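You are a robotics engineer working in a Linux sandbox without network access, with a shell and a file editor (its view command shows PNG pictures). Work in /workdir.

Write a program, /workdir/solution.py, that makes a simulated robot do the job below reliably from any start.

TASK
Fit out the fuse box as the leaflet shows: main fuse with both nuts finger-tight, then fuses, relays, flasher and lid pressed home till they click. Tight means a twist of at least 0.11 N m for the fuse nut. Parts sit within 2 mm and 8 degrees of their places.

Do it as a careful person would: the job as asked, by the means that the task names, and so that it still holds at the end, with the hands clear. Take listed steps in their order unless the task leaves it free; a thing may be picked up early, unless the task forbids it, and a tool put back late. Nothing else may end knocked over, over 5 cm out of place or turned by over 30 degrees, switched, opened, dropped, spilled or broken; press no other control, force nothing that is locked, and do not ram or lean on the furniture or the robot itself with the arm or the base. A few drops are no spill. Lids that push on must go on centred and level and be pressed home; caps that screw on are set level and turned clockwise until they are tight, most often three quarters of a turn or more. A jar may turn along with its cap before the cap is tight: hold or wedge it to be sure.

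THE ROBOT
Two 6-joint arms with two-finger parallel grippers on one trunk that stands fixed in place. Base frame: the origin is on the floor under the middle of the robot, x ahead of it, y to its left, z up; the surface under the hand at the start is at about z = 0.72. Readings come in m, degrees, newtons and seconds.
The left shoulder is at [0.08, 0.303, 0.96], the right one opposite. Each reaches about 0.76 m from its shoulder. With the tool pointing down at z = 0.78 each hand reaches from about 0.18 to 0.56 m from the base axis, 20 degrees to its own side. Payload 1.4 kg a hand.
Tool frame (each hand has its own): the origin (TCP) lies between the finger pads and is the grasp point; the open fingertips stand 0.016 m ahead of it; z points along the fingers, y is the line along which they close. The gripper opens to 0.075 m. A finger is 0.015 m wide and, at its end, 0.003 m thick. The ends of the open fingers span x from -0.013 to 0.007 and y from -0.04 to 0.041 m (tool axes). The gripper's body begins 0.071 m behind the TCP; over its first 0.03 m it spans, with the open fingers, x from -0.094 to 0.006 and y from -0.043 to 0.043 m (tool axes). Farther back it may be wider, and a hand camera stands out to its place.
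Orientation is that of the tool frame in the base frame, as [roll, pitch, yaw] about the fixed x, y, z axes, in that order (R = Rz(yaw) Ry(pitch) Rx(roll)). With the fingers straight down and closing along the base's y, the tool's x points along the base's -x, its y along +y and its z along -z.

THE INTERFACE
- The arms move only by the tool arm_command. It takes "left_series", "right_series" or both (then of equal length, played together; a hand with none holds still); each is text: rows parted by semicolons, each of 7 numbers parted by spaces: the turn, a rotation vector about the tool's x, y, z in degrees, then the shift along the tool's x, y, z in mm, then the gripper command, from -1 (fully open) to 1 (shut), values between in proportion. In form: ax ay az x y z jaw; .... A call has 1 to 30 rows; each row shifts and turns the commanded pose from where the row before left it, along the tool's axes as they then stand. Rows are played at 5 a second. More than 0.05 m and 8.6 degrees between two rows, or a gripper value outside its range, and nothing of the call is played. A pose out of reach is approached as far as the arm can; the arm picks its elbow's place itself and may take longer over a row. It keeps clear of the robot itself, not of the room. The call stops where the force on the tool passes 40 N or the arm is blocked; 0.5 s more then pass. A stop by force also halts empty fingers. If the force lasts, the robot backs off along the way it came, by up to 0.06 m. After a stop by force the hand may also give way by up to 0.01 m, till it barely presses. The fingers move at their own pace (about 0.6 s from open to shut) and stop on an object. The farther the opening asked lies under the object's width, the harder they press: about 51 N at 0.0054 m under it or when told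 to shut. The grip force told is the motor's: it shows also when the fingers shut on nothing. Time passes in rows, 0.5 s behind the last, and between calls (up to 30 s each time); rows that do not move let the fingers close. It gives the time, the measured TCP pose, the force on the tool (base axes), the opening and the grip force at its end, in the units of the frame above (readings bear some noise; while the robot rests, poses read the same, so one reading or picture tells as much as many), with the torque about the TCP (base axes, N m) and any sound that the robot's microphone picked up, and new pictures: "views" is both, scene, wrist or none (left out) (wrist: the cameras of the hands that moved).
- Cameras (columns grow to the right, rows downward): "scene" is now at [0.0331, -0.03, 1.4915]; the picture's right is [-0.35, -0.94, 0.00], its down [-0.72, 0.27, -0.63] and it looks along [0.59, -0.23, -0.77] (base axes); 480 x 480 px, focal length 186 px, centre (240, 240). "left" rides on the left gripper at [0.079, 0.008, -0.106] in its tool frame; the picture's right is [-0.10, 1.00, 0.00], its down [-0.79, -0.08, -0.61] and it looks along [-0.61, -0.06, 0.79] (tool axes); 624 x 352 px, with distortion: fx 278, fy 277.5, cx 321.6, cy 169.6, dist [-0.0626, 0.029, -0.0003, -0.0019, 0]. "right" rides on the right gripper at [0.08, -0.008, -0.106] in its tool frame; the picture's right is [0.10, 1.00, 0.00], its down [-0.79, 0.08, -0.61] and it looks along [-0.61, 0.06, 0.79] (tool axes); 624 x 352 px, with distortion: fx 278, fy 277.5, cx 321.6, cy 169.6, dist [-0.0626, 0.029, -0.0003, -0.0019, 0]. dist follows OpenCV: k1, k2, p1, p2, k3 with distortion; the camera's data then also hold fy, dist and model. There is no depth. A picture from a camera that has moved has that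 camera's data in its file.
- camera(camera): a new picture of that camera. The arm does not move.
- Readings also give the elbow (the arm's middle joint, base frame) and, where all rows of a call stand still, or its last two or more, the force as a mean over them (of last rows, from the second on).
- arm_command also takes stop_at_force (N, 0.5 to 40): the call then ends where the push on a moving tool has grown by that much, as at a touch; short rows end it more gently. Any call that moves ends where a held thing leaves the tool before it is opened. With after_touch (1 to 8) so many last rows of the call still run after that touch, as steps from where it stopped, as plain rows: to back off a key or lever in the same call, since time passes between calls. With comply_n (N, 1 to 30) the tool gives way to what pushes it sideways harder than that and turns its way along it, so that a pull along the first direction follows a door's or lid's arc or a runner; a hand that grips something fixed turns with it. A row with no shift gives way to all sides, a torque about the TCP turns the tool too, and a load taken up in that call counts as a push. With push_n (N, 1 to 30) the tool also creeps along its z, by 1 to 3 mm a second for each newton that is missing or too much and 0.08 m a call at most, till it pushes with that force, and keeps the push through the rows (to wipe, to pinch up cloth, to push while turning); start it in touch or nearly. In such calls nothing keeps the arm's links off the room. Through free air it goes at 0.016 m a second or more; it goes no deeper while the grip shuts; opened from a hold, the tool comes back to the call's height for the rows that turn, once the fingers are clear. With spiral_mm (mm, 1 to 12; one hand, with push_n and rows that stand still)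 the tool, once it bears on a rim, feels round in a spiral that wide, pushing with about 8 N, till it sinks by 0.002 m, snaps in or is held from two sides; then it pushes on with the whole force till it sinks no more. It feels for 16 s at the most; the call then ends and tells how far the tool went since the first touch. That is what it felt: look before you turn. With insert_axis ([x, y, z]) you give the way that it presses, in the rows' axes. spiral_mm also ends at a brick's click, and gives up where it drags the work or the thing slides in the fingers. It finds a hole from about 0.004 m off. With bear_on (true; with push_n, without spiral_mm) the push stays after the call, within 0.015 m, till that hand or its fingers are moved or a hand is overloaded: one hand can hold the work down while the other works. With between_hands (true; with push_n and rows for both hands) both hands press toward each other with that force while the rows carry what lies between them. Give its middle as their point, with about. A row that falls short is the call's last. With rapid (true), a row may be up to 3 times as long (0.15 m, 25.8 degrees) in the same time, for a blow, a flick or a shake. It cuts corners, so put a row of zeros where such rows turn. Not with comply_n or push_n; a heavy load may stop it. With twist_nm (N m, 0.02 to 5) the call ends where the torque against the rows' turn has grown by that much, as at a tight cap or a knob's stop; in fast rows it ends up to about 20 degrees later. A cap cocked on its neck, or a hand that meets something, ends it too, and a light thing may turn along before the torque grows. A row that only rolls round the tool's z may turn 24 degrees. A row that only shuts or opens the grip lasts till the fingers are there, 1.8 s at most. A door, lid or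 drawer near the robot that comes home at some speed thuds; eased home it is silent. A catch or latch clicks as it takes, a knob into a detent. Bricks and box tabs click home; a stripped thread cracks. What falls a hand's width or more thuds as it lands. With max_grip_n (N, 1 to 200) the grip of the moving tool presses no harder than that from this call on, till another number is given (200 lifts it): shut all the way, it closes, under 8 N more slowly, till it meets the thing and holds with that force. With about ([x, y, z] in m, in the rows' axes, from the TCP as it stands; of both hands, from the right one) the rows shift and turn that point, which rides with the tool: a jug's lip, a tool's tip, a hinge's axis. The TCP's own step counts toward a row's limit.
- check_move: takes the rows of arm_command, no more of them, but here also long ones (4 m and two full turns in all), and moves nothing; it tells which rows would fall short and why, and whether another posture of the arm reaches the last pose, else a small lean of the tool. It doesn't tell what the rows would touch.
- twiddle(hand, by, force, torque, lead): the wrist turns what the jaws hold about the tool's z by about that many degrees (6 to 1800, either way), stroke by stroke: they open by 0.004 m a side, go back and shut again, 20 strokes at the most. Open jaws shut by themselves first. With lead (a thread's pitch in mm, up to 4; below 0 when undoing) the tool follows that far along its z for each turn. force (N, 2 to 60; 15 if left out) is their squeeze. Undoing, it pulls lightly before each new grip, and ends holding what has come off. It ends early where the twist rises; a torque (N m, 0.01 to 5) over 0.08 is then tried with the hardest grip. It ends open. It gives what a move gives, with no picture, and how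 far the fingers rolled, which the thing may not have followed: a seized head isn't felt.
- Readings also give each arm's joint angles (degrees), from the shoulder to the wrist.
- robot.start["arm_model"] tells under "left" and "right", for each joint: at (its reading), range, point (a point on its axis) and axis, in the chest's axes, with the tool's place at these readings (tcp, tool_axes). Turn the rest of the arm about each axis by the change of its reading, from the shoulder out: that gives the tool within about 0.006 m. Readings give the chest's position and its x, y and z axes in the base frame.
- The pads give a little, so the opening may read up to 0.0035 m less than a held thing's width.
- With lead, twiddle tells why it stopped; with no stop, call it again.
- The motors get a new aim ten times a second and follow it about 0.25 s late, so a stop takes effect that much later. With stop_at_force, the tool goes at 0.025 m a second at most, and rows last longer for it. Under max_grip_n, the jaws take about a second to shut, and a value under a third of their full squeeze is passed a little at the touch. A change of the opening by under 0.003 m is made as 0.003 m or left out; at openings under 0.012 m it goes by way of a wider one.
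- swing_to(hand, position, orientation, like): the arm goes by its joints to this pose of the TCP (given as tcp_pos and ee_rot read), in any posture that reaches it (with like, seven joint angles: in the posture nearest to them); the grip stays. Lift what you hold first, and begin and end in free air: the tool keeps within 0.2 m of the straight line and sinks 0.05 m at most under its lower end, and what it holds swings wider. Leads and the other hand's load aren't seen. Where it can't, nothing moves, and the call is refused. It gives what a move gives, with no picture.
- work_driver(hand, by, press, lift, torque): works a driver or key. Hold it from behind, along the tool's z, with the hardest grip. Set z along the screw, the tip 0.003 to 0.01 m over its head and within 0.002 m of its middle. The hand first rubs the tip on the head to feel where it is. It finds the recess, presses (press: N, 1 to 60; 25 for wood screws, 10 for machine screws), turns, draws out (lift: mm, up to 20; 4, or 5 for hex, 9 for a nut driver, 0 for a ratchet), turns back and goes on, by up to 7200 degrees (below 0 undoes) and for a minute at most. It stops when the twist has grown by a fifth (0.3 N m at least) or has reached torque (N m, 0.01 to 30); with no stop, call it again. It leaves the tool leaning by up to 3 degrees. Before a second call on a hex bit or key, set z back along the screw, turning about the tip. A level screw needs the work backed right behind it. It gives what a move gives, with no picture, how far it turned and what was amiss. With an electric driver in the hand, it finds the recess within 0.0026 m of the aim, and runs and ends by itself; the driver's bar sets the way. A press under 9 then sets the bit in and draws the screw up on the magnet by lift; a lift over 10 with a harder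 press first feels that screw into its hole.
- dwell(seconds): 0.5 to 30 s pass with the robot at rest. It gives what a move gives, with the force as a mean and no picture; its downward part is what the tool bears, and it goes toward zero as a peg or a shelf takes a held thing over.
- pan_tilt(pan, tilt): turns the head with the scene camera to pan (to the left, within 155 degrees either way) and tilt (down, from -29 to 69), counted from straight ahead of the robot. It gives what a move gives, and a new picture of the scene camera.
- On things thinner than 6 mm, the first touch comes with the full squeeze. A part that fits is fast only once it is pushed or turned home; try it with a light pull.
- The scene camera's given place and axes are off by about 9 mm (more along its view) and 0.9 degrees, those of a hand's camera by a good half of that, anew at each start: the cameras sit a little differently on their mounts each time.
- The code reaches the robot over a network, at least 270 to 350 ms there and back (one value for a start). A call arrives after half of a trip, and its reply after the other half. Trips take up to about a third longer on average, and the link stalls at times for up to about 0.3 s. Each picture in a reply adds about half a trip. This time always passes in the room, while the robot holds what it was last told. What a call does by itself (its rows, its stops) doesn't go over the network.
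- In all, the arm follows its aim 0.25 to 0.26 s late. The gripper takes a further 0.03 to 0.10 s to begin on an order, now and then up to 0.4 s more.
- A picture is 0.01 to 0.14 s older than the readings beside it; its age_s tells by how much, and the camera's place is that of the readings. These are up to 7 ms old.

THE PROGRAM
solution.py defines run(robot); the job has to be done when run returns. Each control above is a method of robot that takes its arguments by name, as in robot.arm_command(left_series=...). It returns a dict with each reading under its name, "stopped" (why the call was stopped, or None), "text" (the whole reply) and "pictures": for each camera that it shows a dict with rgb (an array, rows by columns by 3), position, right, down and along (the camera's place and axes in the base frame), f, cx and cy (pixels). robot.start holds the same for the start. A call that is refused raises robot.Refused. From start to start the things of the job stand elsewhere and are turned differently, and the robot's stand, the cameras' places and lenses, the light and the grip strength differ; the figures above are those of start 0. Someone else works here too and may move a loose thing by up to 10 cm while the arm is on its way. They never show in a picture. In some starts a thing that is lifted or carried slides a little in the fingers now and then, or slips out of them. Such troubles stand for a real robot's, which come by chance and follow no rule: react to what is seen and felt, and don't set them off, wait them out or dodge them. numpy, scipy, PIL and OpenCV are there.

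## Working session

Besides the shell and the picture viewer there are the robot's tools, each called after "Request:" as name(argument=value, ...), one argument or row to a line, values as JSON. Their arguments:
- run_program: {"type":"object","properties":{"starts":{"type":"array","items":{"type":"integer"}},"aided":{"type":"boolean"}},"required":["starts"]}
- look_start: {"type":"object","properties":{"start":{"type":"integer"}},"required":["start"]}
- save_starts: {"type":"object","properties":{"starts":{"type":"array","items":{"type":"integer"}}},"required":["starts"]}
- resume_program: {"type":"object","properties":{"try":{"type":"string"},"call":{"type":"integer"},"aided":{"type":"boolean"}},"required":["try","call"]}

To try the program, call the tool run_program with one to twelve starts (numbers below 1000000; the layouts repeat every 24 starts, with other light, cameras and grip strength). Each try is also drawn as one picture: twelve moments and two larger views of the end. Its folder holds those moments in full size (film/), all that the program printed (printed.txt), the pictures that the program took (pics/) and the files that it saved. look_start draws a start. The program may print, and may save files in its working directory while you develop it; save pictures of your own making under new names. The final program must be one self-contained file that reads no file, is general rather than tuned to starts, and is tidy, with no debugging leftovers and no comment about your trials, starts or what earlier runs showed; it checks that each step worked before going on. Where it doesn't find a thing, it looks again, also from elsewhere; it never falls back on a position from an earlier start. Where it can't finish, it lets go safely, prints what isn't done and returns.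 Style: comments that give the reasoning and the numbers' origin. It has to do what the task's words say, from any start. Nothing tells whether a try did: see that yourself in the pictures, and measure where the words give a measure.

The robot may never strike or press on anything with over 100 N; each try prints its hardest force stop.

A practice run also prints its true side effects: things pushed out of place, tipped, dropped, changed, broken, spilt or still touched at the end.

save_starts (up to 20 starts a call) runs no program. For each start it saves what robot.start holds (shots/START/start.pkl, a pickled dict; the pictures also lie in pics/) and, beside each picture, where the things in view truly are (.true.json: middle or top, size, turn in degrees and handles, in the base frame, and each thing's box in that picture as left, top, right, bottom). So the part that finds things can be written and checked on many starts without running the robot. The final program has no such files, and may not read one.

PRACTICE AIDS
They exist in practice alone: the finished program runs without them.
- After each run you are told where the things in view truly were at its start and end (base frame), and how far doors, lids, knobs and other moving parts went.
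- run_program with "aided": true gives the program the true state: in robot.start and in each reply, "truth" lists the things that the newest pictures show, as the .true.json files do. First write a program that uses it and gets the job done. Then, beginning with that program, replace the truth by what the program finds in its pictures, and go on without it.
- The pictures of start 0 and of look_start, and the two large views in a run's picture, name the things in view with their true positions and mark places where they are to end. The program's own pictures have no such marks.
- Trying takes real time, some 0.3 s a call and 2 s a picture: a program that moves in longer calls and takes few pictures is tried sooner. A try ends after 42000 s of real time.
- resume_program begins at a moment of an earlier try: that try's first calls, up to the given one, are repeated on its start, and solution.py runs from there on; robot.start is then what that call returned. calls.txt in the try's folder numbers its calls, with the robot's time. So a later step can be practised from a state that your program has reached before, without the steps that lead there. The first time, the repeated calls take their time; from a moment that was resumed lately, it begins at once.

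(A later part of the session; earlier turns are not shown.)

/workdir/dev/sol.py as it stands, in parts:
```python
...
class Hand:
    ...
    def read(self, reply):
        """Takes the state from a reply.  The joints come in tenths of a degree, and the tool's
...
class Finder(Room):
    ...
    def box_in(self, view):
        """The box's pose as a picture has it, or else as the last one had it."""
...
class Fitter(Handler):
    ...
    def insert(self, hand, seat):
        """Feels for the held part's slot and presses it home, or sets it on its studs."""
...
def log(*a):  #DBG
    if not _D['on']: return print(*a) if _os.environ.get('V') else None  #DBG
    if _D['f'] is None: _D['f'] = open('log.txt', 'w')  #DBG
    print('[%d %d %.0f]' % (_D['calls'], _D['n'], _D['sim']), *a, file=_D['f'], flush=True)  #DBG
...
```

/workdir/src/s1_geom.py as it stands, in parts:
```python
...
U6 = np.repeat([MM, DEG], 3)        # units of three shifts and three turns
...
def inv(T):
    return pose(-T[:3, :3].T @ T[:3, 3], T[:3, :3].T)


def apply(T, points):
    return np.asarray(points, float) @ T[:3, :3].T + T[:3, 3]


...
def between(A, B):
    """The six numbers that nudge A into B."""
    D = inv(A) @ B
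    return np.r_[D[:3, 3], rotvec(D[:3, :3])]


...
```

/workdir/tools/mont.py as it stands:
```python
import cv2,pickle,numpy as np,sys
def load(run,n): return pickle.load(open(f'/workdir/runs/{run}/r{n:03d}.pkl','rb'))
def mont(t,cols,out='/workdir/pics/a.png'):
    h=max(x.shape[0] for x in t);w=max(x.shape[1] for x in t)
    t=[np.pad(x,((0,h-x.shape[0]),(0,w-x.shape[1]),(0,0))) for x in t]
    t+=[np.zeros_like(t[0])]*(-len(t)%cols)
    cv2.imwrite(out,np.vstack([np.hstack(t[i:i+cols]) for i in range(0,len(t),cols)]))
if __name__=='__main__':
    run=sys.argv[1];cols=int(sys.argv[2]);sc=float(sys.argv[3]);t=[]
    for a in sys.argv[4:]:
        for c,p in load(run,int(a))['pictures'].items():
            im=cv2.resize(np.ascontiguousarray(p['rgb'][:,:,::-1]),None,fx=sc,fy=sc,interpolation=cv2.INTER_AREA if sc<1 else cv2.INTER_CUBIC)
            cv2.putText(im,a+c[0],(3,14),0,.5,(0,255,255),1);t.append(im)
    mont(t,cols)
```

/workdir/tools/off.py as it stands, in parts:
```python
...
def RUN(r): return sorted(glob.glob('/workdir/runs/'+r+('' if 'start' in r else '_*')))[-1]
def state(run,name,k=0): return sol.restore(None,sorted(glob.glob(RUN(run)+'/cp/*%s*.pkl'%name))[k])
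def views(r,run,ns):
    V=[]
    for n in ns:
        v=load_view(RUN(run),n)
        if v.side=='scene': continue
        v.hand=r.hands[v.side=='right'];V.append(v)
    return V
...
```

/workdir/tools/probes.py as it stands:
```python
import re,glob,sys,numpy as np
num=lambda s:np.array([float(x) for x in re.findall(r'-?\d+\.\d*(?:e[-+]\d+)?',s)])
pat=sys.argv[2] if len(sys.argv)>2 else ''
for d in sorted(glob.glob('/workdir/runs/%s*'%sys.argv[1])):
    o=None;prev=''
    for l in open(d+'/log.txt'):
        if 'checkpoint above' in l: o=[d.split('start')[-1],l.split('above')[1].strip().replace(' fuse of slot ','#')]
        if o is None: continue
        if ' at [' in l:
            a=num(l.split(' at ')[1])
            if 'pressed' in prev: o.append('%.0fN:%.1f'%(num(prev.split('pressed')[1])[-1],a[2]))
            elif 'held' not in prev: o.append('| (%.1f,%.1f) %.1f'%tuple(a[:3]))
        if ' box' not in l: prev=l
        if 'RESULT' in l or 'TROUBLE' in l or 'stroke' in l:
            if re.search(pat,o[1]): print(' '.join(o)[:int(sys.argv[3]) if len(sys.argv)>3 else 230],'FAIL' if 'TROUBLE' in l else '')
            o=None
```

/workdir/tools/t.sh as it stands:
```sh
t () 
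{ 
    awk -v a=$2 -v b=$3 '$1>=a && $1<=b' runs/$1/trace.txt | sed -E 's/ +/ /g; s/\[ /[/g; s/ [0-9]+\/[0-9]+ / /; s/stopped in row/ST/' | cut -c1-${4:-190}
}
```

```bash
cd /workdir && source tools/t.sh; tools/l 048_start45 2342 2372 'box|cand|print|faces|settled' 150; t 048_start45 2359 2366 | cut -c1-200; tools/l 048_start54 758 850 'box|cand|print|settled' 150; grep "FOUND.*nut" runs/048_start54/log.txt; python3 tools/probes.py 048 | cut -c1-220 | awk 'NF>14' | head -30
```

```text
[2342 675 4825] RESULT 15 A#6
[2342 675 4825] checkpoint done 15 A#6
[2342 675 4825] PICK 5 A#7 right [0 1 -0] [0 0 -1] 40 0 0.0051 0.0348
[2346 676 4834] locate 5 A#7 0.79 shown 1.00 True [-0.39 0.89 0.12] [0.02 0.37 0.81]
[2353 677 4846] locate 5 A#7 0.44 shown 1.00 True [0.33 -0.37 -0.03] [-0.13 0.07 -2.57]
[2364 677 4862] shut right 0.011 0.0188
[2365 677 4864] LAY 5 A#7 [0.3 0 0.72] [0 1 -0]
2359 4854.9 send r tip [631.3 -192.7 724.35] q [5.58 66.03 63.92 20.21 65.8 -34.39] F [1.3 0.5 0.7] M [-0.01 0.02 0. ] op 0.0348 0.0 
2360 4856.2 send r tip [631.5 -193.57 724.14] q [5.49 66.07 63.89 20.2 65.8 -34.39] F [-0.2 -0.6 -0.2] M [0.03 0. 0.04] op 0.0348 0.1 
2361 4857.4 send r tip [631.34 -193.44 724.22] q [5.51 66.01 64.01 20.12 65.8 -34.38] F [1.4 -0.2 -0.6] M [0. -0.02 -0.03] op 0.0348 0.1 
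2362 4859.8 send r tip [631.33 -192.83 724.01] q [5.57 66.08 63.89 20.19 65.82 -34.36] F [-1.7 -0.1 0.7] M [-0.01 0. 0. ] op 0.0348 0.2 
2363 4860.9 send r tip [638.15 -192.89 729.83] q [5.47 65.9 63.49 19.28 65.71 -34.41] F [-2.25 -0.45 2.22] M [0. -0.06 -0.04] op 0.011 55.7 ST 1 (right hand): the force on the tool passed it
2364 4861.9 rebase r tip [638.37 -193.28 729.87] q [5.43 65.89 63.51 19.22 65.69 -34.41] F [1.2 0.1 0.5] M [-0.01 0.02 -0.01] op 0.011 55.9 stops so far: 1, the hardest at 40 N
2365 4864.5 send r tip [635.67 -199.35 773.31] q [4.84 59.77 65.31 23.22 65.46 -35.29] F [0. -0.5 0.6] M [0.02 0.02 -0.03] op 0.011 56.2 stops so far: 1, the hardest at 40 N
2366 4870.1 send r tip [289.3 9.06 758.53] q [40.42 35.89 112. 25.51 50.39 -76.49] F [0.1 -0.5 -0.3] M [0. -0.01 0.01] op 0.011 56.3 stops so far: 1, the hardest at 40 N
[758 224 1796] RESULT left nut
[758 224 1796] checkpoint done left nut
[758 224 1796] PICK right nut right [0 1 -0] [-1 0 0] 40 0 0.0077 0.0310
[763 225 1817] locate right nut 0.61 shown 1.00 True [-0.07 -3.35 -0.75] [-0.19 0.03 7.44]
[765 226 1821] locate right nut 0.56 shown 1.00 True [-1.72 0.76 0.07] [-0.2 0.06 3.27]
[773 226 1833] shut right 0.0119 0.0150
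[774 226 1835] LAY right nut [0.28 -0.04 0.75] [0 -0 1]
[795 229 1888] faces nut [0.61 2.03 0.62 2.17]
[795 229 1888] faces nut [0 0.53 -0.05 0.57]
[795 229 1888] faces nut [0.13 1.06 0.1 0.84]
[795 229 1888] faces nut [0.03 2.55 0.1 3.22]
[795 229 1888] faces nut [0.29 1.31 0.09 1.36]
[799 230 1902] faces nut [0.71 1.9 0.64 2.34]
[799 230 1902] faces nut [0 0.53 -0.05 0.57]
[799 230 1902] faces nut [0.33 1.92 0.23 2.08]
[799 230 1902] faces nut [0.19 2.34 0.19 2.79]
[799 230 1902] faces nut [0.29 1.31 0.09 1.36]
[799 230 1902] FOUND right nut 0.63 [0.29 -0.04 0.73] [0 1 0]
[799 230 1902] PICK right nut right [0 1 -0] [-1 0 0] 40 0 0.0110 0.0310
[803 231 1920] locate right nut 0.64 shown 1.00 True [0.33 1.04 0.24] [0.04 0 8.86]
[808 232 1928] locate right nut 0.61 shown 1.00 True [-0.92 1.83 0.63] [-0 -0.05 9.65]
[817 232 1941] shut right 0.0138 0.0150
[818 232 1944] LAY right nut [0.26 -0.14 0.75] [0 -0 1]
[837 235 1992] faces nut [0.86 2.88 0.77 3.09]
[837 235 1992] faces nut [0.2 2.22 0.04 2.24]
[837 235 1992] faces nut [0.11 1.83 -0.1 1.03]
[837 235 1992] faces nut [0.17 2.35 0.13 2.29]
[837 235 1992] faces nut [0.21 0.57 0.05 0.58]
[840 236 1997] faces nut [0.77 2.95 0.66 2.76]
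[840 236 1997] faces nut [0.2 2.22 0.04 2.24]
[840 236 1997] faces nut [0.11 1.83 -0.1 1.03]
[840 236 1997] faces nut [0.19 2.27 0.13 2.16]
[840 236 1997] faces nut [0.21 0.57 0.05 0.58]
[840 236 1997] faces nut [0 0 -0.1 0 ]
[840 236 1997] FOUND right nut 0.77 [0.26 -0.14 0.72] [0 0 1]
[840 236 1997] PICK right nut left [0 0 1] [0.87 -0.5 0 ] 10 0 0.0100 0.0290
[845 237 2013] locate right nut 0.89 shown 1.00 True [2.26 0.78 0.02] [0.22 0.05 -9.55]
[848 238 2018] locate right nut 0.82 shown 1.00 True [-0.37 -1.21 0.12] [0.06 0.12 -1.16]
[406 132 945] FOUND left nut 0.87 [0.56 0.12 0.72] [0. 0. 1.]
[406 132 945] FOUND right nut 0.73 [0.29 0.24 0.73] [-0.  1.  0.]
[799 230 1902] FOUND right nut 0.63 [ 0.29 -0.04  0.73] [0. 1. 0.]
[840 236 1997] FOUND right nut 0.77 [ 0.26 -0.14  0.72] [0. 0. 1.]
45 5 A#7 | (0.3,-3.0) 8.4 | (0.3,-0.1) 6.7 6N:5.8 15N:5.5 | (1.0,0.1) 7.8 7N:7.7 14N:7.8 | (-1.1,-0.3) 6.8 7N:5.0 14N:3.4 22N:-0.5 
45 lid | (-0.3,3.8) 6.5 | (-4.8,2.6) 6.1 | (2.4,-1.6) 6.6 | (2.5,-2.1) -1.4 | (1.3,-0.3) -0.9 4N:-1.0 12N:-0.9 20N:-1.0 23N:-2.4 
47 10 A#4 | (70.3,-6.8) 74.1 | (-6.1,-0.7) -3.0 2N:-3.1 8N:-3.2 17N:-3.2 24N:-3.2 29N:-3.3 FAIL
47 lid | (-0.2,2.4) 6.5 | (-5.1,2.2) 5.2 | (2.8,-5.4) 7.3 | (2.4,-5.5) -1.9 | (1.6,-2.0) -0.6 4N:-0.5 10N:-0.6 17N:-0.8 23N:-2.4 
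50 fan relay | (0.7,-2.1) 11.2 | (-1.1,0.7) 11.0 8N:10.8 19N:10.6 | (0.2,0.3) 9.2 7N:7.2 15N:4.5 25N:0.1 
50 lid | (0.1,1.9) 5.3 | (-5.9,5.5) 5.2 | (-2.7,0.4) 5.1 | (1.5,-4.1) -0.2 | (1.5,-1.5) 0.2 4N:-0.0 12N:-0.2 18N:-0.0 26N:-1.1 
52 5 A#7 | (0.4,-1.1) 6.4 | (-1.0,0.6) 4.9 8N:4.6 15N:4.5 24N:4.2 30N:3.7 33N:4.0 | (0.6,-0.1) 7.2 7N:5.8 14N:5.7 | (-0.3,0.2) 7.4 8N:6.5 15N:4.8 23N:1.1 
52 lid | (-0.4,4.2) 5.1 | (-5.2,4.4) 5.0 | (-1.1,1.8) 5.2 | (2.1,-3.2) -1.6 | (1.6,-1.5) -0.8 5N:-0.9 8N:-0.9 19N:-1.0 23N:-2.1 
54 lid | (-0.4,2.6) 5.1 | (-0.3,1.7) 7.6 | (1.0,-2.2) 7.8 | (2.0,-2.9) -0.8 | (1.4,-1.4) 0.1 4N:0.1 9N:-0.2 16N:-0.2 23N:-1.3 
56 lid | (-0.1,3.1) 5.6 | (-7.5,1.5) 5.1 | (3.1,-5.2) 7.3 | (3.4,-5.8) -1.4 | (2.1,-2.8) -0.3 4N:-0.3 13N:-0.4 19N:-0.5 23N:-1.8 
65 40 A cartridge | (0.8,-4.5) 13.4 | (-1.5,0.3) 10.9 8N:10.7 15N:11.4 | (-0.8,0.9) 11.1 6N:6.0 13N:-0.1 
65 pump relay | (0.3,-3.4) 12.1 | (-0.8,-0.1) 10.8 13N:10.6 16N:10.5 | (1.3,-0.1) 9.3 7N:7.0 15N:4.6 23N:-0.3 
65 30 A#5 | (-0.6,-3.9) 5.2 | (0.8,0.1) 7.0 7N:6.3 14N:5.7 | (-0.5,0.3) 6.6 7N:6.6 13N:6.3 | (0.6,-0.0) 6.5 7N:6.3 16N:6.4 | (-1.3,0.4) 8.5 7N:7.1 14N:5.9 | (2.8,-0.3) 7.8 7N:8.8 17N:8.8 | (-2.0,-1.6) 5.3 8N:4.7 15N:4.5 
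65 15 A#6 | (1.2,-4.2) 3.7 | (-0.0,0.3) 8.2 7N:7.1 15N:7.8 | (-1.5,1.2) 5.3 8N:4.9 15N:6.7 | (-0.1,0.5) 6.7 8N:6.2 15N:5.5 | (1.3,-1.2) 8.3 9N:8.2 18N:8.3 | (-1.8,-1.1) 6.0 8N:5.9 16N:5.8 | (0.3,0.2) 6.6 8N:6.0 15N:3.7 2
65 lid | (-0.3,2.0) 6.2 | (-7.9,4.3) 6.0 | (-3.7,-0.3) 4.9 | (0.6,-4.3) -0.1 | (0.2,-2.4) 0.0 2N:-0.3 10N:-0.2 17N:-0.4 23N:-1.6 
66 horn relay | (2.5,-5.5) 15.8 | (0.3,0.2) 11.3 9N:11.3 16N:11.2 | (-1.2,-0.2) 11.2 8N:11.0 16N:11.0 | (1.5,-0.1) 10.8 7N:10.8 16N:10.8 | (-0.9,-2.0) 8.9 7N:6.8 14N:4.9 21N:0.7 
```

```bash
cd /workdir && cat tools/sv; tools/sv 6 048_start54:225:238 048_start45:676:677 048_start65:600:612; grep -n "held\|checkpoint above" runs/048_start65/log.txt | sed -n '/30 A fuse/,$p' | head -12 | cut -c1-100
```

```text
#!/usr/bin/env python3
# sv RUN cols first_view last_view  : shots (crops) by view number, read from their order in the log
import sys,glob,cv2,re;sys.path.insert(0,'/workdir/tools');from mont import mont
ims=[]
for spec in sys.argv[2:]:
    r,a,b=spec.split(':'); run=sorted(glob.glob('/workdir/runs/'+r+('' if 'start' in r else '_*')))[-1]
    F=sorted(glob.glob(run+'/s/*.jpg'))
    ims+=[cv2.imread(f) for f in F if '_' in f.split('/')[-1] and int(a)<=int(f.split('_')[-1][:-4])<=int(b)]
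mont(ims[:40],int(sys.argv[1]))
1135:[1952 593 4164] checkpoint above 30 A fuse of slot 5
1220:[2042 648 4315] held right 3.22 [0. 0. 0.]
1280:[2136 682 4499] held left 7.93 [-0.09  0.7   0.14]
1282:[2143 683 4513] held right 5.07 [0.38 0.67 0.2 ]
1285:[2157 685 4543] held right 3.87 [-0.55  0.69 -0.29]
1286:[2157 685 4543] checkpoint above 15 A fuse of slot 6
1389:[2265 758 4721] held right 3.80 [0. 0. 0.]
1455:[2359 798 4906] held left 6.85 [-0.27  0.35  0.03]
1457:[2368 799 4923] held right 4.46 [ 0.    0.33 -0.01]
1460:[2384 801 4955] held right 3.74 [ 0.09  0.7  -0.14]
1461:[2384 801 4955] checkpoint above 5 A fuse of slot 7
1509:[2469 829 5124] held left 7.84 [-0.09  0.7   0.14]
```

View /workdir/pics/a.png

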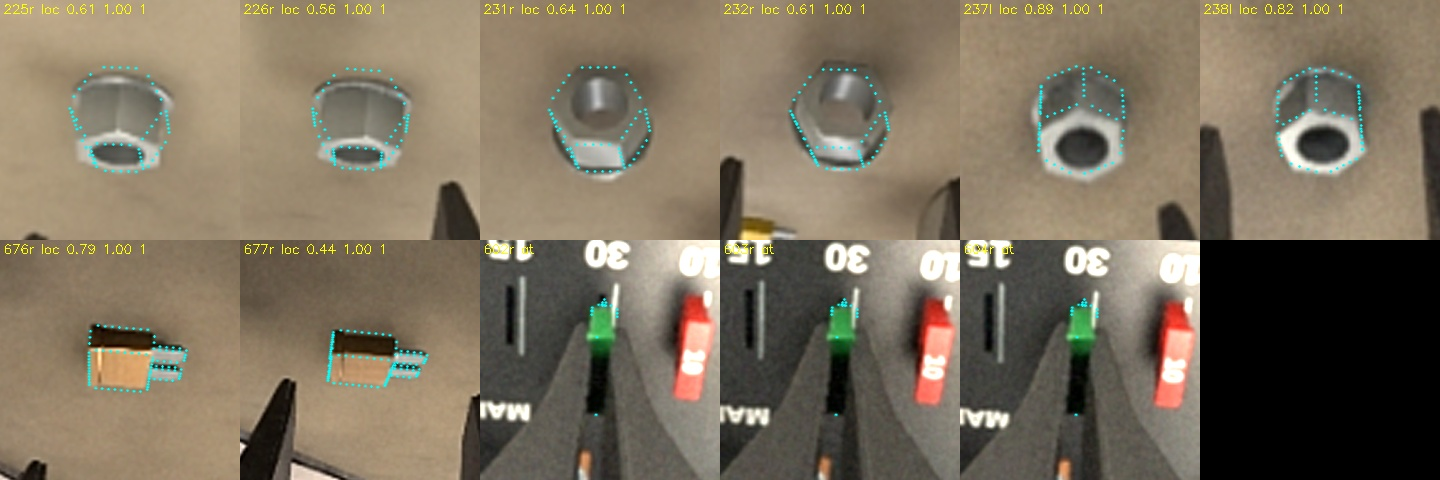

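```bash
cd /workdir && tools/l 048_start65 2157 2316 'cand|print|faces' 130 | awk '/ box/{n++; if(n%6) next} {print}' | cut -d' ' -f2,4- | grep -v pressed | head -70
```

```text
685 held right 3.87 [-0.55 0.69 -0.29]
685 checkpoint above 15 A#6
690 settled 4 [-0.48 -0.28 -0.58] elbow 66
691 box [13 14] [-1.06 0.73 2.87 -0.06 0.09 -0.08]
691 at [1.2 -4.2 3.71] [-0.39 0.21 0.34] [0.48 0.56 0.44] 
691 gauge 2.8 [-0.74 0.61 11.98]
697 box [13 14] [-2.33 1.47 2.11 -0.09 0.08 0.22]
701 settled 9 [-0.18 0.29 -0.52] elbow 64
702 at [-0.02 0.27 8.24] [-0.74 0.19 -0.22] [0.26 0.05 0.22] 
703 box [7 11 13 14] [-0.5 0.29 0.43 -0.79 0.03 -0.39]
703 at [0.31 0.04 7.11] [0.06 0.21 0.31] [0.58 1.16 2 ] 
704 at [-0.2 0.33 7.83] [-0.61 0.25 -0.04] [0.54 0.74 4.02] 
704 gauge -1.3 [-1.51 0.65 13.31]
709 box [13 14] [-1.51 1.28 2.09 -0.08 0.08 0.13]
715 box [13 14] [-0.44 0.33 1.69 -0.06 0.08 -0.03]
720 settled 15 [0.37 -0.74 0.51] elbow 66
721 box [13 14] [-1.11 1.02 2.1 -0.08 0.08 0.12]
721 at [-1.49 1.17 5.31] [-0.06 -0.14 0.31] [1.67 1 -0.21] 
722 at [-1.22 0.93 4.87] [-0.17 -0.16 0.3 ] [-0.24 -0.69 3.61] 
723 at [-2 0.57 6.7 ] [-0.55 -0.17 0.49] [-0.42 -2.2 3.47] 
723 gauge -0.2 [-1.63 0.65 13.51]
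727 box [7 8 9 13 14] [-0.06 0.1 0.23 -0.06 0.02 -0.1 ]
732 settled 8 [-0.17 -0.62 0.09] elbow 65
733 box
733 at [-0.11 0.49 6.72] [0.07 0.59 -0.09] [-2.12 -0.9 0.17] 
734 at [-0.1 0.48 6.24] [0.06 0.52 0.09] [-1.71 -0.53 1.93] 
735 at [-0.07 0.42 5.49] [0.08 0.52 -0.02] [0.16 0.74 3.52] 
735 gauge 1.0 [-1.04 0.62 12.51]
739 box [8 13 14] [1.34 -1.11 0.3 -0.19 0.03 -0.32]
745 box
751 box [7 9 11 13 14] [-0.14 0.17 0.14 -0.3 0.01 -0.13]
753 settled 17 [0.69 0.34 -0.67] elbow 65
754 at [1.31 -1.18 8.28] [-0.18 -0.09 -0.01] [-0.48 -0.33 1.27] 
755 at [1.43 -1.24 8.18] [-0.14 -0.1 -0.18] [-0.06 0.07 4.74] 
756 at [1.3 -1.15 8.28] [-0.18 -0.11 -0.01] [-0.85 0.15 4.71] 
756 gauge -1.8 [-2.08 0.68 14.29]
758 held right 3.80 [0 0 0]
759 box [13 14] [-1.37 0.68 2.63 -0.06 0.08 -0.08]
765 box [13 14] [-2.02 -0.78 1.79 -0.07 0.08 0.07]
771 box [11 13 14] [-0.93 0.5 1.22 -0.08 0.07 0.11]
771 settled 12 [0.46 -0.48 -0.19] elbow 65
772 at [-1.82 -1.12 6.02] [-0.43 0.1 -0.18] [1.08 0.89 -0.1 ] 
773 at [-1.53 0.4 5.9 ] [-0.24 0.03 0.01] [1.37 1.18 3.74] 
774 at [-1.06 -0.26 5.76] [-0.25 0.04 -0.09] [0.83 0.68 4 ] 
774 gauge 0.7 [-1.66 0.66 13.56]
777 box [7 13 14] [0.88 -0.66 -0.02 -0.21 -0 -0.21]
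783 box [11 13 14] [0.21 -0.22 1.09 -0.07 0.07 0.05]
787 settled 12 [-0.03 -0.84 0.19] elbow 66
788 at [0.27 0.24 6.56] [1.32 0.75 -0.47] [-0.51 0.23 0.7 ] 
789 box [10 13 14] [-0.09 0.28 0.1 -0.01 0.01 0.01]
789 at [0.17 0.38 6.03] [1.04 0.69 -0.68] [0.74 0.62 3.77] 
790 at [-0.3 0.36 3.7 ] [1.24 0.66 -0.51] [0.87 1.37 3.4 ] 
791 at [-0.47 0.58 0.76] [1.22 0.52 -0.21] [3.18 1.92 3.77] heard: snap
792 RESULT 15 A#6
792 checkpoint done 15 A#6
792 PICK 5 A#7 left [0 1 -0] [1 0 0] 0 0 0.0051 0.0351
```

```bash
cd /workdir && cut -c1-200 src/s3_box.py; tools/vv 048_start65 2 709 733
```

```text
# ---------------------------------------------------------------- the fuse box
# Box frame: origin in the middle of the top, x to the back (the blade fuses are in front), y to the
# left.  All figures were measured on a mosaic of hand-camera pictures of the top.

BOX_HALF = np.array([67.5, 95.0]) * MM
BOX_HEIGHT = 28 * MM
# The white print: centre of brightness x, y, middle x, y, size x, y and amount of white (mm, mm2).
MARKS = np.array(
    [(23.97, 70.16, 23.5, 70.1, 10.8, 22.0, 105), (24.43, 23.09, 23.5, 23.1, 10.8, 21.2, 95),
     (24.17, -23.89, 23.5, -23.9, 10.8, 22.0, 107), (23.71, -70.47, 23.7, -69.7, 5.0, 27.3, 63),
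     (-12.36, 74.46, -12.3, 74.3, 6.4, 14.2, 38), (-12.40, 36.23, -12.3, 36.3, 6.4, 14.4, 38),
     (-16.34, -42.46, -16.3, -42.8, 5.8, 36.3, 106)]
    + [(x, y, -60.3, 70 - 20 * k, 6.6, 4.8 if white < 20 else 9.2, white) for k, (x, y, white) in enumerate(
        [(-60.48, 69.84, 27), (-60.44, 49.80, 27), (-60.36, 29.97, 29), (-60.43, 9.79, 27),
         (-60.29, -10.05, 30), (-60.37, -30.19, 29), (-60.21, -49.81, 17), (-60.32, -69.87, 30)])])
MARK_POINTS = np.c_[MARKS[:, :2] * MM, np.zeros(len(MARKS))]
STUDS = np.array([(0.5, -18.0, 0.0), (0.5, -68.0, 0.0)]) * MM
STUD_TOP = 19 * MM
CASE = brick((-68, -95.5, -28), (68, 95.5, 0), None)
LEDGE = brick((-72.5, -100, -12), (72.5, 100, -6), None)        # the lid rests on it
FLANGES = brick((-60, -119, -28), (60, 119, -24), None)
BOLTS = [prism(5.5, -24, -20, None, 8, at) for at in itertools.product((-45, 45), (-110, 110))]
POSTS = [prism(4, 0, STUD_TOP / MM, None, 8, stud[:2] / MM) for stud in STUDS]
# A wooden parts block lies beside the box.  Behind them stands the leaflet, leaning back by 36 degrees.
BLOCK = brick((-84, -104, -28), (84, 104, -12), None)
BLOCK_PLACE = shift(0.01, -0.255)
LEAFLET = brick((0, -210, 0), (60, 210, 330), None)
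LEAFLET_LEAN = turn(y=36 * DEG)
NEIGHBOUR = brick((-100, 530, -28), (400, 1000, 50), None)        # the things of another job
# The box is bolted to the bench, which stands in a corner of the room under a window sill.
BENCH = brick((-335, -620, -28), (440, 1000, 32), None)
WALLS = [brick((-900, -800, -30), (450, -620, 900), None), brick((-900, -800, 180), (-100, -565, 260), None)]


def sketch_box(xs, ys):
    """The box's top as a grey picture over a grid of the box frame."""
    P = grid(xs, ys)[..., :2]
    image = np.where((np.abs(P) < BOX_HALF).all(-1), 0.0, 0.35)
    for _, _, x, y, dx, dy, white in MARKS:
        image[(np.abs(P / MM - (x, y)) < (dx / 2, dy / 2)).all(-1)] = white / (dx * dy)
    return image.astype(np.float32)


def best_matches(image, draw, yaws, count=1, valid=None):
    """Correlates `image` with the templates draw(yaw); returns (score, yaw, row, column) peaks."""
    scores = []
    for yaw in yaws:
        template = draw(yaw)
        pad = [(n // 2, n // 2) for n in template.shape[:2]] + [(0, 0)] * (image.ndim - 2)
        scores.append(cv2.matchTemplate(np.pad(image, pad), template, cv2.TM_CCORR) / np.linalg.norm(template))
    scores, peaks = np.array(scores), []
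    for _ in range(count):
        k, row, column = np.unravel_index(scores.argmax(), scores.shape)
        peaks.append((scores[k, row, column], yaws[k], row, column))
        scores[:, max(0, row - 20):row + 20, max(0, column - 20):column + 20] = -np.inf
    return peaks


def box_candidates(view, bench):
    """Likely box poses in a head picture: a dark slab with the brown parts block on its right."""
    cell = 4 * MM
    xs, ys = np.arange(0.2, 0.9, cell), np.arange(-0.7, 0.7, cell)
    uv = view.project(grid(xs, ys, bench + 0.02))
    logs = np.log(view.sample(uv) + 8)
    planes = np.dstack([logs.mean(2), 2 * (logs[..., 0] - logs[..., 2])])
    planes -= np.median(planes[40:110, 90:260], axis=(0, 1))
    planes = np.clip(planes, -0.8, 0.8) * view.sample(uv, view.free)[..., None]

    def draw(yaw):
        P = np.abs(apply(turn(z=-yaw), grid(*[np.arange(-90, 91) * cell] * 2))[..., None, :2] - [(0, 0), (0.01, -0.255)])
        box, block = ((P[..., k, :] < half).all(-1) for k, half in enumerate((BOX_HALF, (0.084, 0.104))))
        around = (P[..., 0, :] < BOX_HALF + 0.04).all(-1) & ~box
        return (box[..., None] * [-1, -0.7] + around[..., None] * [0.6, 0.4] + block[..., None] * [0, 0.6]).astype(np.float32)

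    peaks = best_matches(planes.astype(np.float32), draw, np.arange(-60, 61, 4) * DEG, 3)
    return [shift(xs[row], ys[column], bench + BOX_HEIGHT) @ turn(z=yaw) for _, yaw, row, column in peaks]


def search_marks(view, box):
    """The box's pose as this view has it, searched up to 70 mm and 14 degrees around `box`."""
    cell = 1.5 * MM
    xs, ys = np.arange(-100, 101) * cell, np.arange(-120, 121) * cell
    best = None
    for rise in (-0.015, 0.0, 0.015):
        uv = view.project(apply(box, grid(xs, ys, rise)))
        grey, free = view.sample(uv).min(-1), view.sample(uv, view.free)
        ground = cv2.morphologyEx(cv2.GaussianBlur(grey, (0, 0), 0.7), cv2.MORPH_OPEN, np.ones((11, 11)))
        dark = ground < np.percentile(grey[60:140, 70:170], 30) * 1.5 + 5
        marks = cv2.GaussianBlur(np.clip((grey - ground) / (ground + 30), 0, 1.5) * dark * free, (0, 0), 1.5)
        top = cv2.GaussianBlur(sketch_box(xs[50:-50], ys[50:-50]) * (np.abs(grid(xs[50:-50], ys[50:-50])[..., :2]) < BOX_HALF).all(-1),
                               (0, 0), 1.5)
        top -= cv2.GaussianBlur(top, (0, 0), 6)
        middle = (top.shape[1] // 2, top.shape[0] // 2)
        peak = best_matches(marks, lambda yaw: cv2.warpAffine(top, cv2.getRotationMatrix2D(middle, yaw / DEG, 1), top.shape[::-1]),
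                            np.arange(-14, 15, 2) * DEG)[0]
        if best is None or peak[0] > best[0]:
            best = peak[0], box @ shift(xs[peak[2]], ys[peak[3]], rise) @ turn(z=peak[1])
    return best[1]


def measure_marks(view, box, free, margin):
    """Centres of brightness of the marks that lie in plain sight: their numbers and pixels.

    Blur does not move such a centre.  A mark that is partly covered shows too little or too much
    white, compared with the others, and is left out.
    """
    found = []
    for k, (_, _, x, y, dx, dy, white) in enumerate(MARKS):
        xs, ys = (c + np.arange(-n, n + 1) * 0.4 for c, n in ((x, int((dx / 2 + margin) / 0.4)), (y, int((dy / 2 + margin) / 0.4))))
        P = grid(xs * MM, ys * MM)
        uv = view.project(apply(box, P))
        if view.sample(uv, free).min() < 1:
            continue
        grey = view.sample(uv).min(-1)
        ground = np.percentile(np.r_[grey[0], grey[-1], grey[:, 0], grey[:, -1]], 40)
        weight = np.clip(grey - ground - 0.08 * (grey.max() - ground), 0, None)
        if grey.max() > 1.25 * ground + 8:
            centre = (P * weight[..., None]).sum((0, 1)) / weight.sum()
            found.append((k, weight.sum() / white, *view.project(apply(box, centre))))
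    found = np.array(found).reshape(-1, 4)
    if len(found):
        found = found[np.abs(np.log(found[:, 1] / np.median(found[:, 1]))) < 0.45]
    return found[:, 0].astype(int), found[:, 2:]


def sight_box(view, box, covers=(), loose=False):
    """The box's pose as this view has it, starting from `box`; None if too few marks fit.

    `covers` are convex bodies in the box frame that may hide marks.  With `loose` the start is
    taken to be rough in all six degrees of freedom; otherwise height and tilt are trusted more.
    """
    prior = np.array([20, 20, 20, 100, 100, 100] if loose else [4, 4, 1.0, 5, 5, 15]) * MM
    d = np.zeros(6)
    for margin in (4.0, 3.5, 3.0, 2.8, 2.8) if loose else (3.3, 2.8, 2.8):
        seen = nudge(box, d)
        free = view.free * view.outside([apply(seen, body) for body in [post.corners for post in POSTS] + list(covers)])
        marks, uv = measure_marks(view, seen, free, margin)
        if len(marks) < 2:
            return None
        fit = least_squares(lambda x: np.r_[(view.project(apply(nudge(box, x * prior), MARK_POINTS[marks])) - uv).ravel() / 0.3, x],
                            d / prior, loss="soft_l1", max_nfev=15)
        d = fit.x * prior
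    good = np.linalg.norm(fit.fun[:-6].reshape(-1, 2), axis=1) < 2.5
    view.marks = marks[good], uv[good]
    if good.sum() < max(7 if loose else 2, 0.6 * len(marks)):
        return None
    return nudge(box, d)
```

View /workdir/pics/a.png

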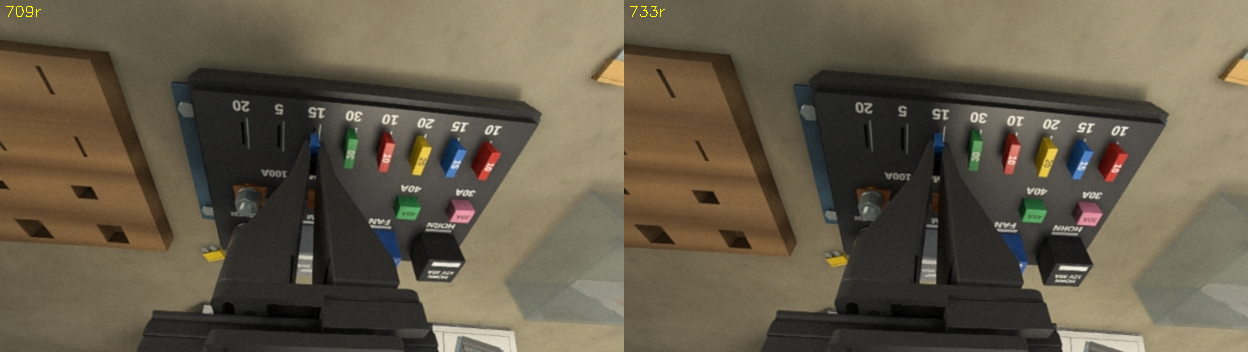

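```bash
cd /workdir && sed -n '/def outside/,/^    def /p' src/s1_geom.py; for s in 45 50 52 54 56 65 66; do echo -n "$s: "; grep "\] box" runs/048_start$s/log.txt | sed 's/^[^]]*\] box//; s/\].*//; s/\[//' | awk '{h[NF>6?6:NF]++} END{for(i=0;i<7;i++) printf "%d ",h[i]; print ""}'; done
cat > /tmp/c.py <<'E'
import sys;sys.path.insert(0,'/workdir/tools')
from off import *
for run,name,a,b in (('048_start65','above_15_A_fuse_of_slot_6',686,790),('048_start65','above_30_A_fuse',594,670),('048_start52','above_5_A',0,0),('048_start45','above_5_A',0,0),('048_start66','above_horn',0,0),('048_start65','above_40',0,0),('048_start65','above_pump',0,0),('048_start65','above_lid',0,0)):
    r=state(run,name); D=[];N=[]
    if not a:
        L=open(RUN(run)+'/log.txt').read().splitlines(); k=[i for i,l in enumerate(L) if 'checkpoint '+name.replace('_',' ') in l][0]; a=int(L[k].split()[1])+1; b=int([l for l in L[k:] if 'RESULT' in l][0].split()[1])-4
    for v in views(r,run,range(a,b)):
        v.marks=[[]]; D.append(between(r.box,r.box_in(v))/U6); N.append(len(v.marks[0]))
    print(run,name,np.bincount(N),np.mean(D,0)[:3],np.std(D,0)[:3])
E
python3 /tmp/c.py
tools/ed <<'E'
sub('s6','[apply(inv(self.box) @ T, body.corners) for kind, T in covers','[apply(inv(self.box) @ T, body.corners).clip((-1, -1, 0)) for kind, T in covers')
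E
python3 /tmp/c.py
```

```text
    def outside(self, bodies, margin=0):
        """A mask of the pixels that show none of the convex bodies, each given by its points."""
        mask = np.ones(self.rgb.shape[:2], np.uint8)
        for points in bodies:
            P = (points - self.centre) @ self.T[:3, :3]
            P = P[P[:, 2] > 0.25 * np.linalg.norm(P, axis=1)]        # the rest is far out of the picture
            if len(P):
                hull = cv2.convexHull(self.pixels(P).round().astype(np.int32))
                cv2.fillConvexPoly(mask, hull, 0)
                cv2.polylines(mask, [hull], True, 0, max(1, 2 * margin))
        return mask
45: 75 0 53 41 44 81 214 
50: 157 0 1 41 81 78 296 
52: 205 0 15 16 39 42 216 
54: 54 0 26 36 30 23 201 
56: 95 0 4 12 17 24 225 
65: 150 0 61 93 46 69 217 
66: 16 0 19 126 47 45 272 
048_start65 above_15_A_fuse_of_slot_6 [ 0  7 33 18 24 10  7  5] [-0.29  0.22  0.68] [0.95 0.71 0.88]
048_start65 above_30_A_fuse [ 0  0  0 51  8  5 10  2] [-0.26  0.25  0.38] [0.46 0.41 0.43]
048_start52 above_5_A [33  0  1  1] [0.74 0.88 0.76] [0.5  1.26 0.73]
048_start45 above_5_A [ 0  0 22  6  5  0  2  0  1] [-0.11  0.65  0.18] [0.4  0.56 0.15]
048_start66 above_horn [ 0  0  0  0  6 24] [0.27 0.03 0.09] [0.39 0.38 0.17]
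048_start65 above_40 [0 0 1 7 4 6 7 3] [0.18 0.53 0.56] [0.53 0.75 0.54]
048_start65 above_pump [25] [0. 0. 0.] [0. 0. 0.]
048_start65 above_lid [11] [0. 0. 0.] [0. 0. 0.]
048_start65 above_15_A_fuse_of_slot_6 [ 0  0  0  0  0  0 10 46 36 12] [0.03 0.   0.14] [0.72 0.62 0.18]
048_start65 above_30_A_fuse [ 0  0  0  0  0  0 18 42 14  2] [-0.15  0.14  0.15] [0.45 0.4  0.15]
048_start52 above_5_A [33  0  1  1] [0.74 0.88 0.76] [0.5  1.26 0.73]
048_start45 above_5_A [ 0  0  0  0  0  0  0  0 20 16] [-0.15  0.66  0.29] [0.42 0.57 0.13]
048_start66 above_horn [ 0  0  0  0  0 14 16] [0.35 0.07 0.  ] [0.4  0.39 0.19]
048_start65 above_40 [0 0 0 2 2 6 7 7 4] [0.46 0.07 0.07] [0.45 0.58 0.24]
048_start65 above_pump [25] [0. 0. 0.] [0. 0. 0.]
048_start65 above_lid [9 0 1 0 0 1] [ 0.39 -0.28 -0.12] [0.18 0.13 0.06]
```

```bash
cd /workdir && cat > /tmp/c2.py <<'E'
import sys;sys.path.insert(0,'/workdir/tools')
from off import *
ims=[]
for s in (45,50,52,54,56,65):
    run='048_start%d'%s; L=open(RUN(run)+'/log.txt').read().splitlines(); o=[]
    for k,l in enumerate(L):
        if 'checkpoint above' in l:
            name=l.split('checkpoint ')[1].replace(' ','_'); r=state(run,name); a=int([x for x in L[k:] if '] at ' in x][0].split()[1])
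            v=views(r,run,[a])[0]; v.marks=[[]]; v.hand.box=None; ok=r.box_in(v) is not None; o.append(len(v.marks[0])*(1 if ok else -1))
            if not ok and len(ims)<6 and 'lid' not in name and (s in (50,52,65)):
                im=np.ascontiguousarray(v.rgb[:,:,::-1]); cv2.putText(im,'%d %s'%(s,name),(4,16),0,.5,(0,255,255)); ims.append(im)
    print(s,o)
mont(ims,2)
E
python3 /tmp/c2.py
```

```text
45 [5, 7, 8, 5, 8, 0, 3, 0, 5, 10, 9, 9, 9, 8, 8, 9, 9, 0]
50 [7, 6, 8, 8, 7, 0, 0, 0, 0, 4, 8, 8, 8, 7, 7, 8, 8, 2]
52 [5, 5, 7, 0, 2, 5, 0, 0, 0, 9, 9, 9, 9, 8, 10, 0, 9, 0]
54 [6, 7, 10, 3, 6, 6, 4, 3, 0, 8, 9, 9, 11, 10, 8, 10, 9, 0]
56 [5, 8, 8, 5, 6, 0, 0, 3, 0, 9, 8, 9, 9, 8, 9, 9, 9, 0]
65 [5, 7, 6, 8, 6, 2, 0, 0, -1, 7, 7, 7, 0, 9, 8, 9, 9, 2]
```

View /workdir/pics/a.png

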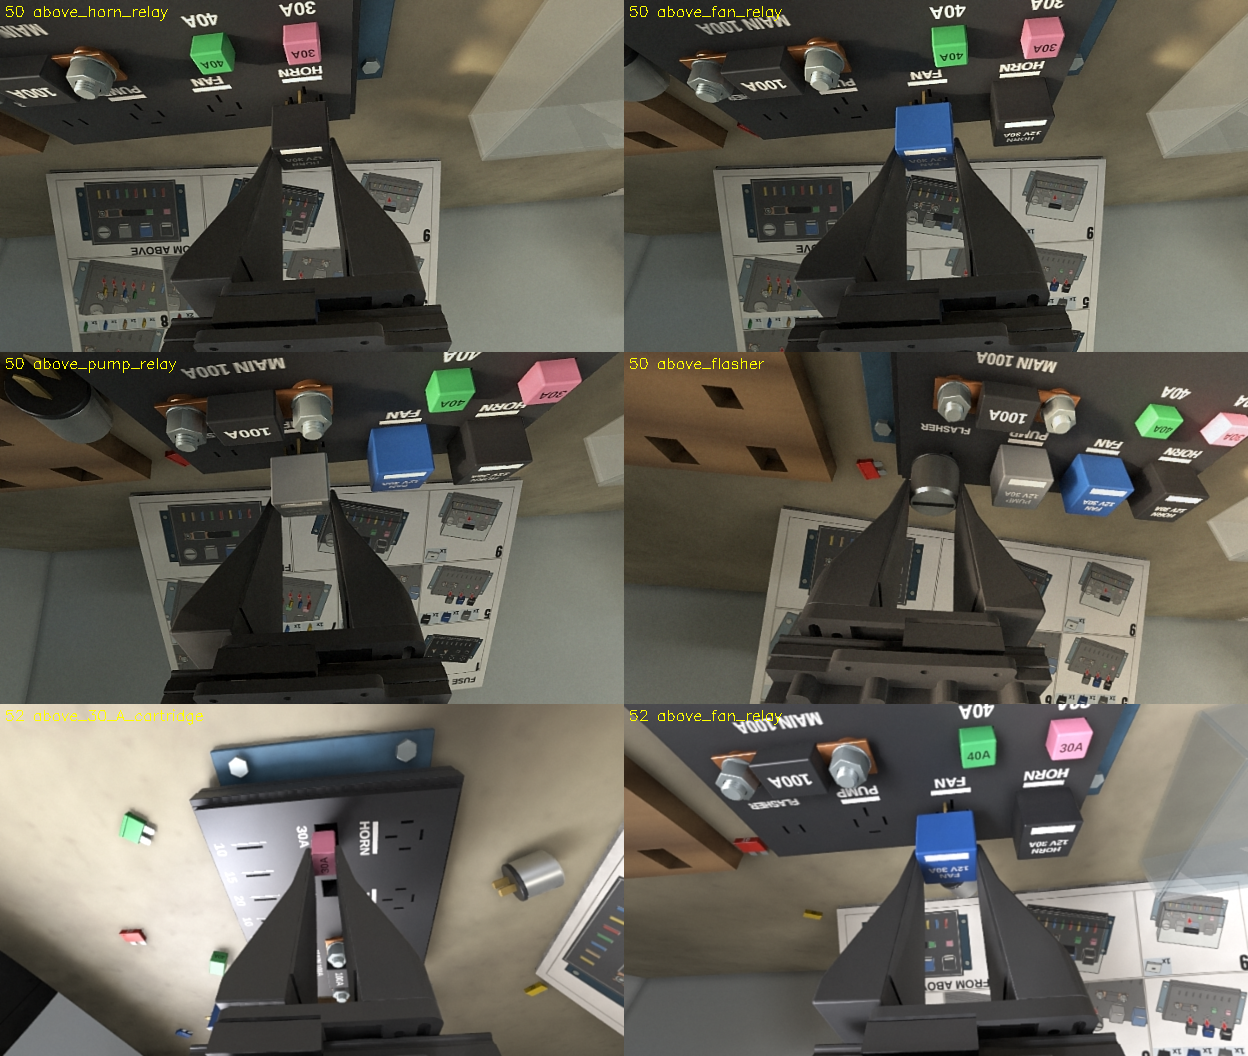

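```bash
cd /workdir && sed -n 1,80p src/s1h_shape.py | cut -c1-170; grep -n "FOUND.*nut" runs/047_*/log.txt | cut -c1-130
```

```text
# ---------------------------------------------------------------- shapes

class Solid:
    """A convex body of one colour, given by its corners in mm."""

    def __init__(self, corners, colour):
        self.corners, self.colour = np.array(corners, float) * MM, colour
        hull = ConvexHull(self.corners)
        self.planes, self.triangles = hull.equations, self.corners[hull.simplices]
        self.edges = [(*self.corners[np.delete(hull.simplices[i], k)], self.planes[i, :3], self.planes[j, :3])
                      for i, neighbours in enumerate(hull.neighbors) for k, j in enumerate(neighbours)
                      if i < j and self.planes[i, :3] @ self.planes[j, :3] < 0.9999]

    def contains(self, points):
        return (points @ self.planes[:, :3].T + self.planes[:, 3]).max(-1) < 0

    def hides(self, points, eye):
        """Whether the body lies between the points and the eye."""
        height = points @ self.planes[:, :3].T + self.planes[:, 3] + 0.1 * MM
        slope = (eye - points) @ self.planes[:, :3].T + 1e-12
        s = -height / slope
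        return np.where(slope < 0, s, 0).max(-1).clip(0) < np.where(slope > 0, s, 1).min(-1).clip(None, 1)


def brick(low, high, colour):
    return Solid(cuboid(low, high), colour)


def prism(radius, low, high, colour, sides=20, at=(0, 0)):
    angles = np.arange(sides) * 2 * np.pi / sides
    return Solid([(at[0] + radius * np.cos(a), at[1] + radius * np.sin(a), z) for a in angles for z in (low, high)], colour)


class Shape:
    """Convex bodies that make up a thing, with evenly spread points on its skin and its edges."""

    def __init__(self, solids, shiny):
        self.solids, self.shiny = solids, shiny
        self.corners = np.vstack([solid.corners for solid in solids])
        self.low, self.high = self.corners.min(0), self.corners.max(0)

    def outside(self, points, own):
        return ~np.any([np.zeros(len(points), bool)] + [solid.contains(points) for solid in self.solids if solid is not own], 0)

    def skin(self):
        """For each colour: points, normals times the area that each stands for."""
        groups = {}
        for solid in [solid for solid in self.solids if solid.colour]:
            a, b, c = solid.triangles.transpose(1, 0, 2)
            areas = np.linalg.norm(np.cross(b - a, c - a), axis=1) / 2
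            count = int(np.clip(areas.sum() / (2.2 * MM) ** 2, 16, 300))
            share = (np.arange(count) + 0.5) / count * areas.sum()
            face = np.searchsorted(np.cumsum(areas), share)
            s = np.sqrt((np.cumsum(areas)[face] - share) / areas[face])[:, None]
            t = (np.arange(count) * 0.618034 % 1)[:, None]        # the golden ratio spreads them evenly
            points, normals = (a[face] + s * ((b - a)[face] + t * (c - b)[face])), solid.planes[face, :3]
            keep = self.outside(points + 0.1 * MM * normals, solid)
            groups.setdefault(solid.colour, []).append(np.hstack([points, normals * areas.sum() / count])[keep])
        return {colour: np.hsplit(np.vstack(rows).astype(np.float32), 2) for colour, rows in groups.items()}

    def edges(self):
        """Points 1.5 mm apart: place, direction, and the normals of the two faces that meet there."""
        rows = []
        for solid in self.solids:
            for a, b, n, m in solid.edges:
                count = max(1, int(np.linalg.norm(b - a) / (1.5 * MM)))
                points = np.linspace(a, b, count + 2)[1:-1]
                keep = self.outside(points + 0.1 * MM * n, solid) & self.outside(points + 0.1 * MM * m, solid)
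                rows += [(p, unit(b - a), n, m) for p in points[keep]]
        return np.array(rows).transpose(1, 0, 2)
runs/047_start27/log.txt:99:[169 36 370] FOUND left nut 0.85 [ 0.36 -0.01  0.72] [0. 0. 1.]
runs/047_start27/log.txt:174:[266 71 545] FOUND right nut 0.64 [ 0.25 -0.02  0.73] [-0.  1. -0.]
runs/047_start27/log.txt:202:[303 77 624] FOUND right nut 0.60 [ 0.37 -0.06  0.73] [-0.  1.  0.]
runs/047_start27/log.txt:221:[350 83 732] FOUND right nut 0.59 [0.32 0.01 0.73] [-0.  1. -0.]
runs/047_start27/log.txt:253:[386 89 829] FOUND right nut 0.62 [0.26 0.12 0.73] [-0.  1. -0.]
runs/047_start27/log.txt:275:[423 95 904] FOUND right nut 0.54 [0.32 0.   0.73] [0. 1. 0.]
runs/047_start27/log.txt:294:[457 101 982] FOUND right nut 0.67 [ 0.32 -0.    0.73] [-0.  1.  0.]
runs/047_start27/log.txt:313:[479 106 1035] FOUND right nut 0.50 [ 0.32 -0.    0.73] [ 0.  1. -0.]
runs/047_start27/log.txt:332:[514 112 1116] FOUND right nut 0.68 [ 0.32 -0.    0.73] [ 0.  1. -0.]
runs/047_start43/log.txt:82:[163 30 350] FOUND right nut 0.89 [0.32 0.   0.72] [0. 0. 1.]
runs/047_start43/log.txt:218:[342 84 710] FOUND right nut 0.62 [ 0.3  -0.12  0.73] [-0.  1. -0.]
runs/047_start43/log.txt:250:[405 92 860] FOUND right nut 0.64 [0.32 0.   0.73] [-0.  1. -0.]
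runs/047_start43/log.txt:275:[437 98 936] FOUND right nut 0.91 [0.32 0.   0.72] [0. 0. 1.]
```

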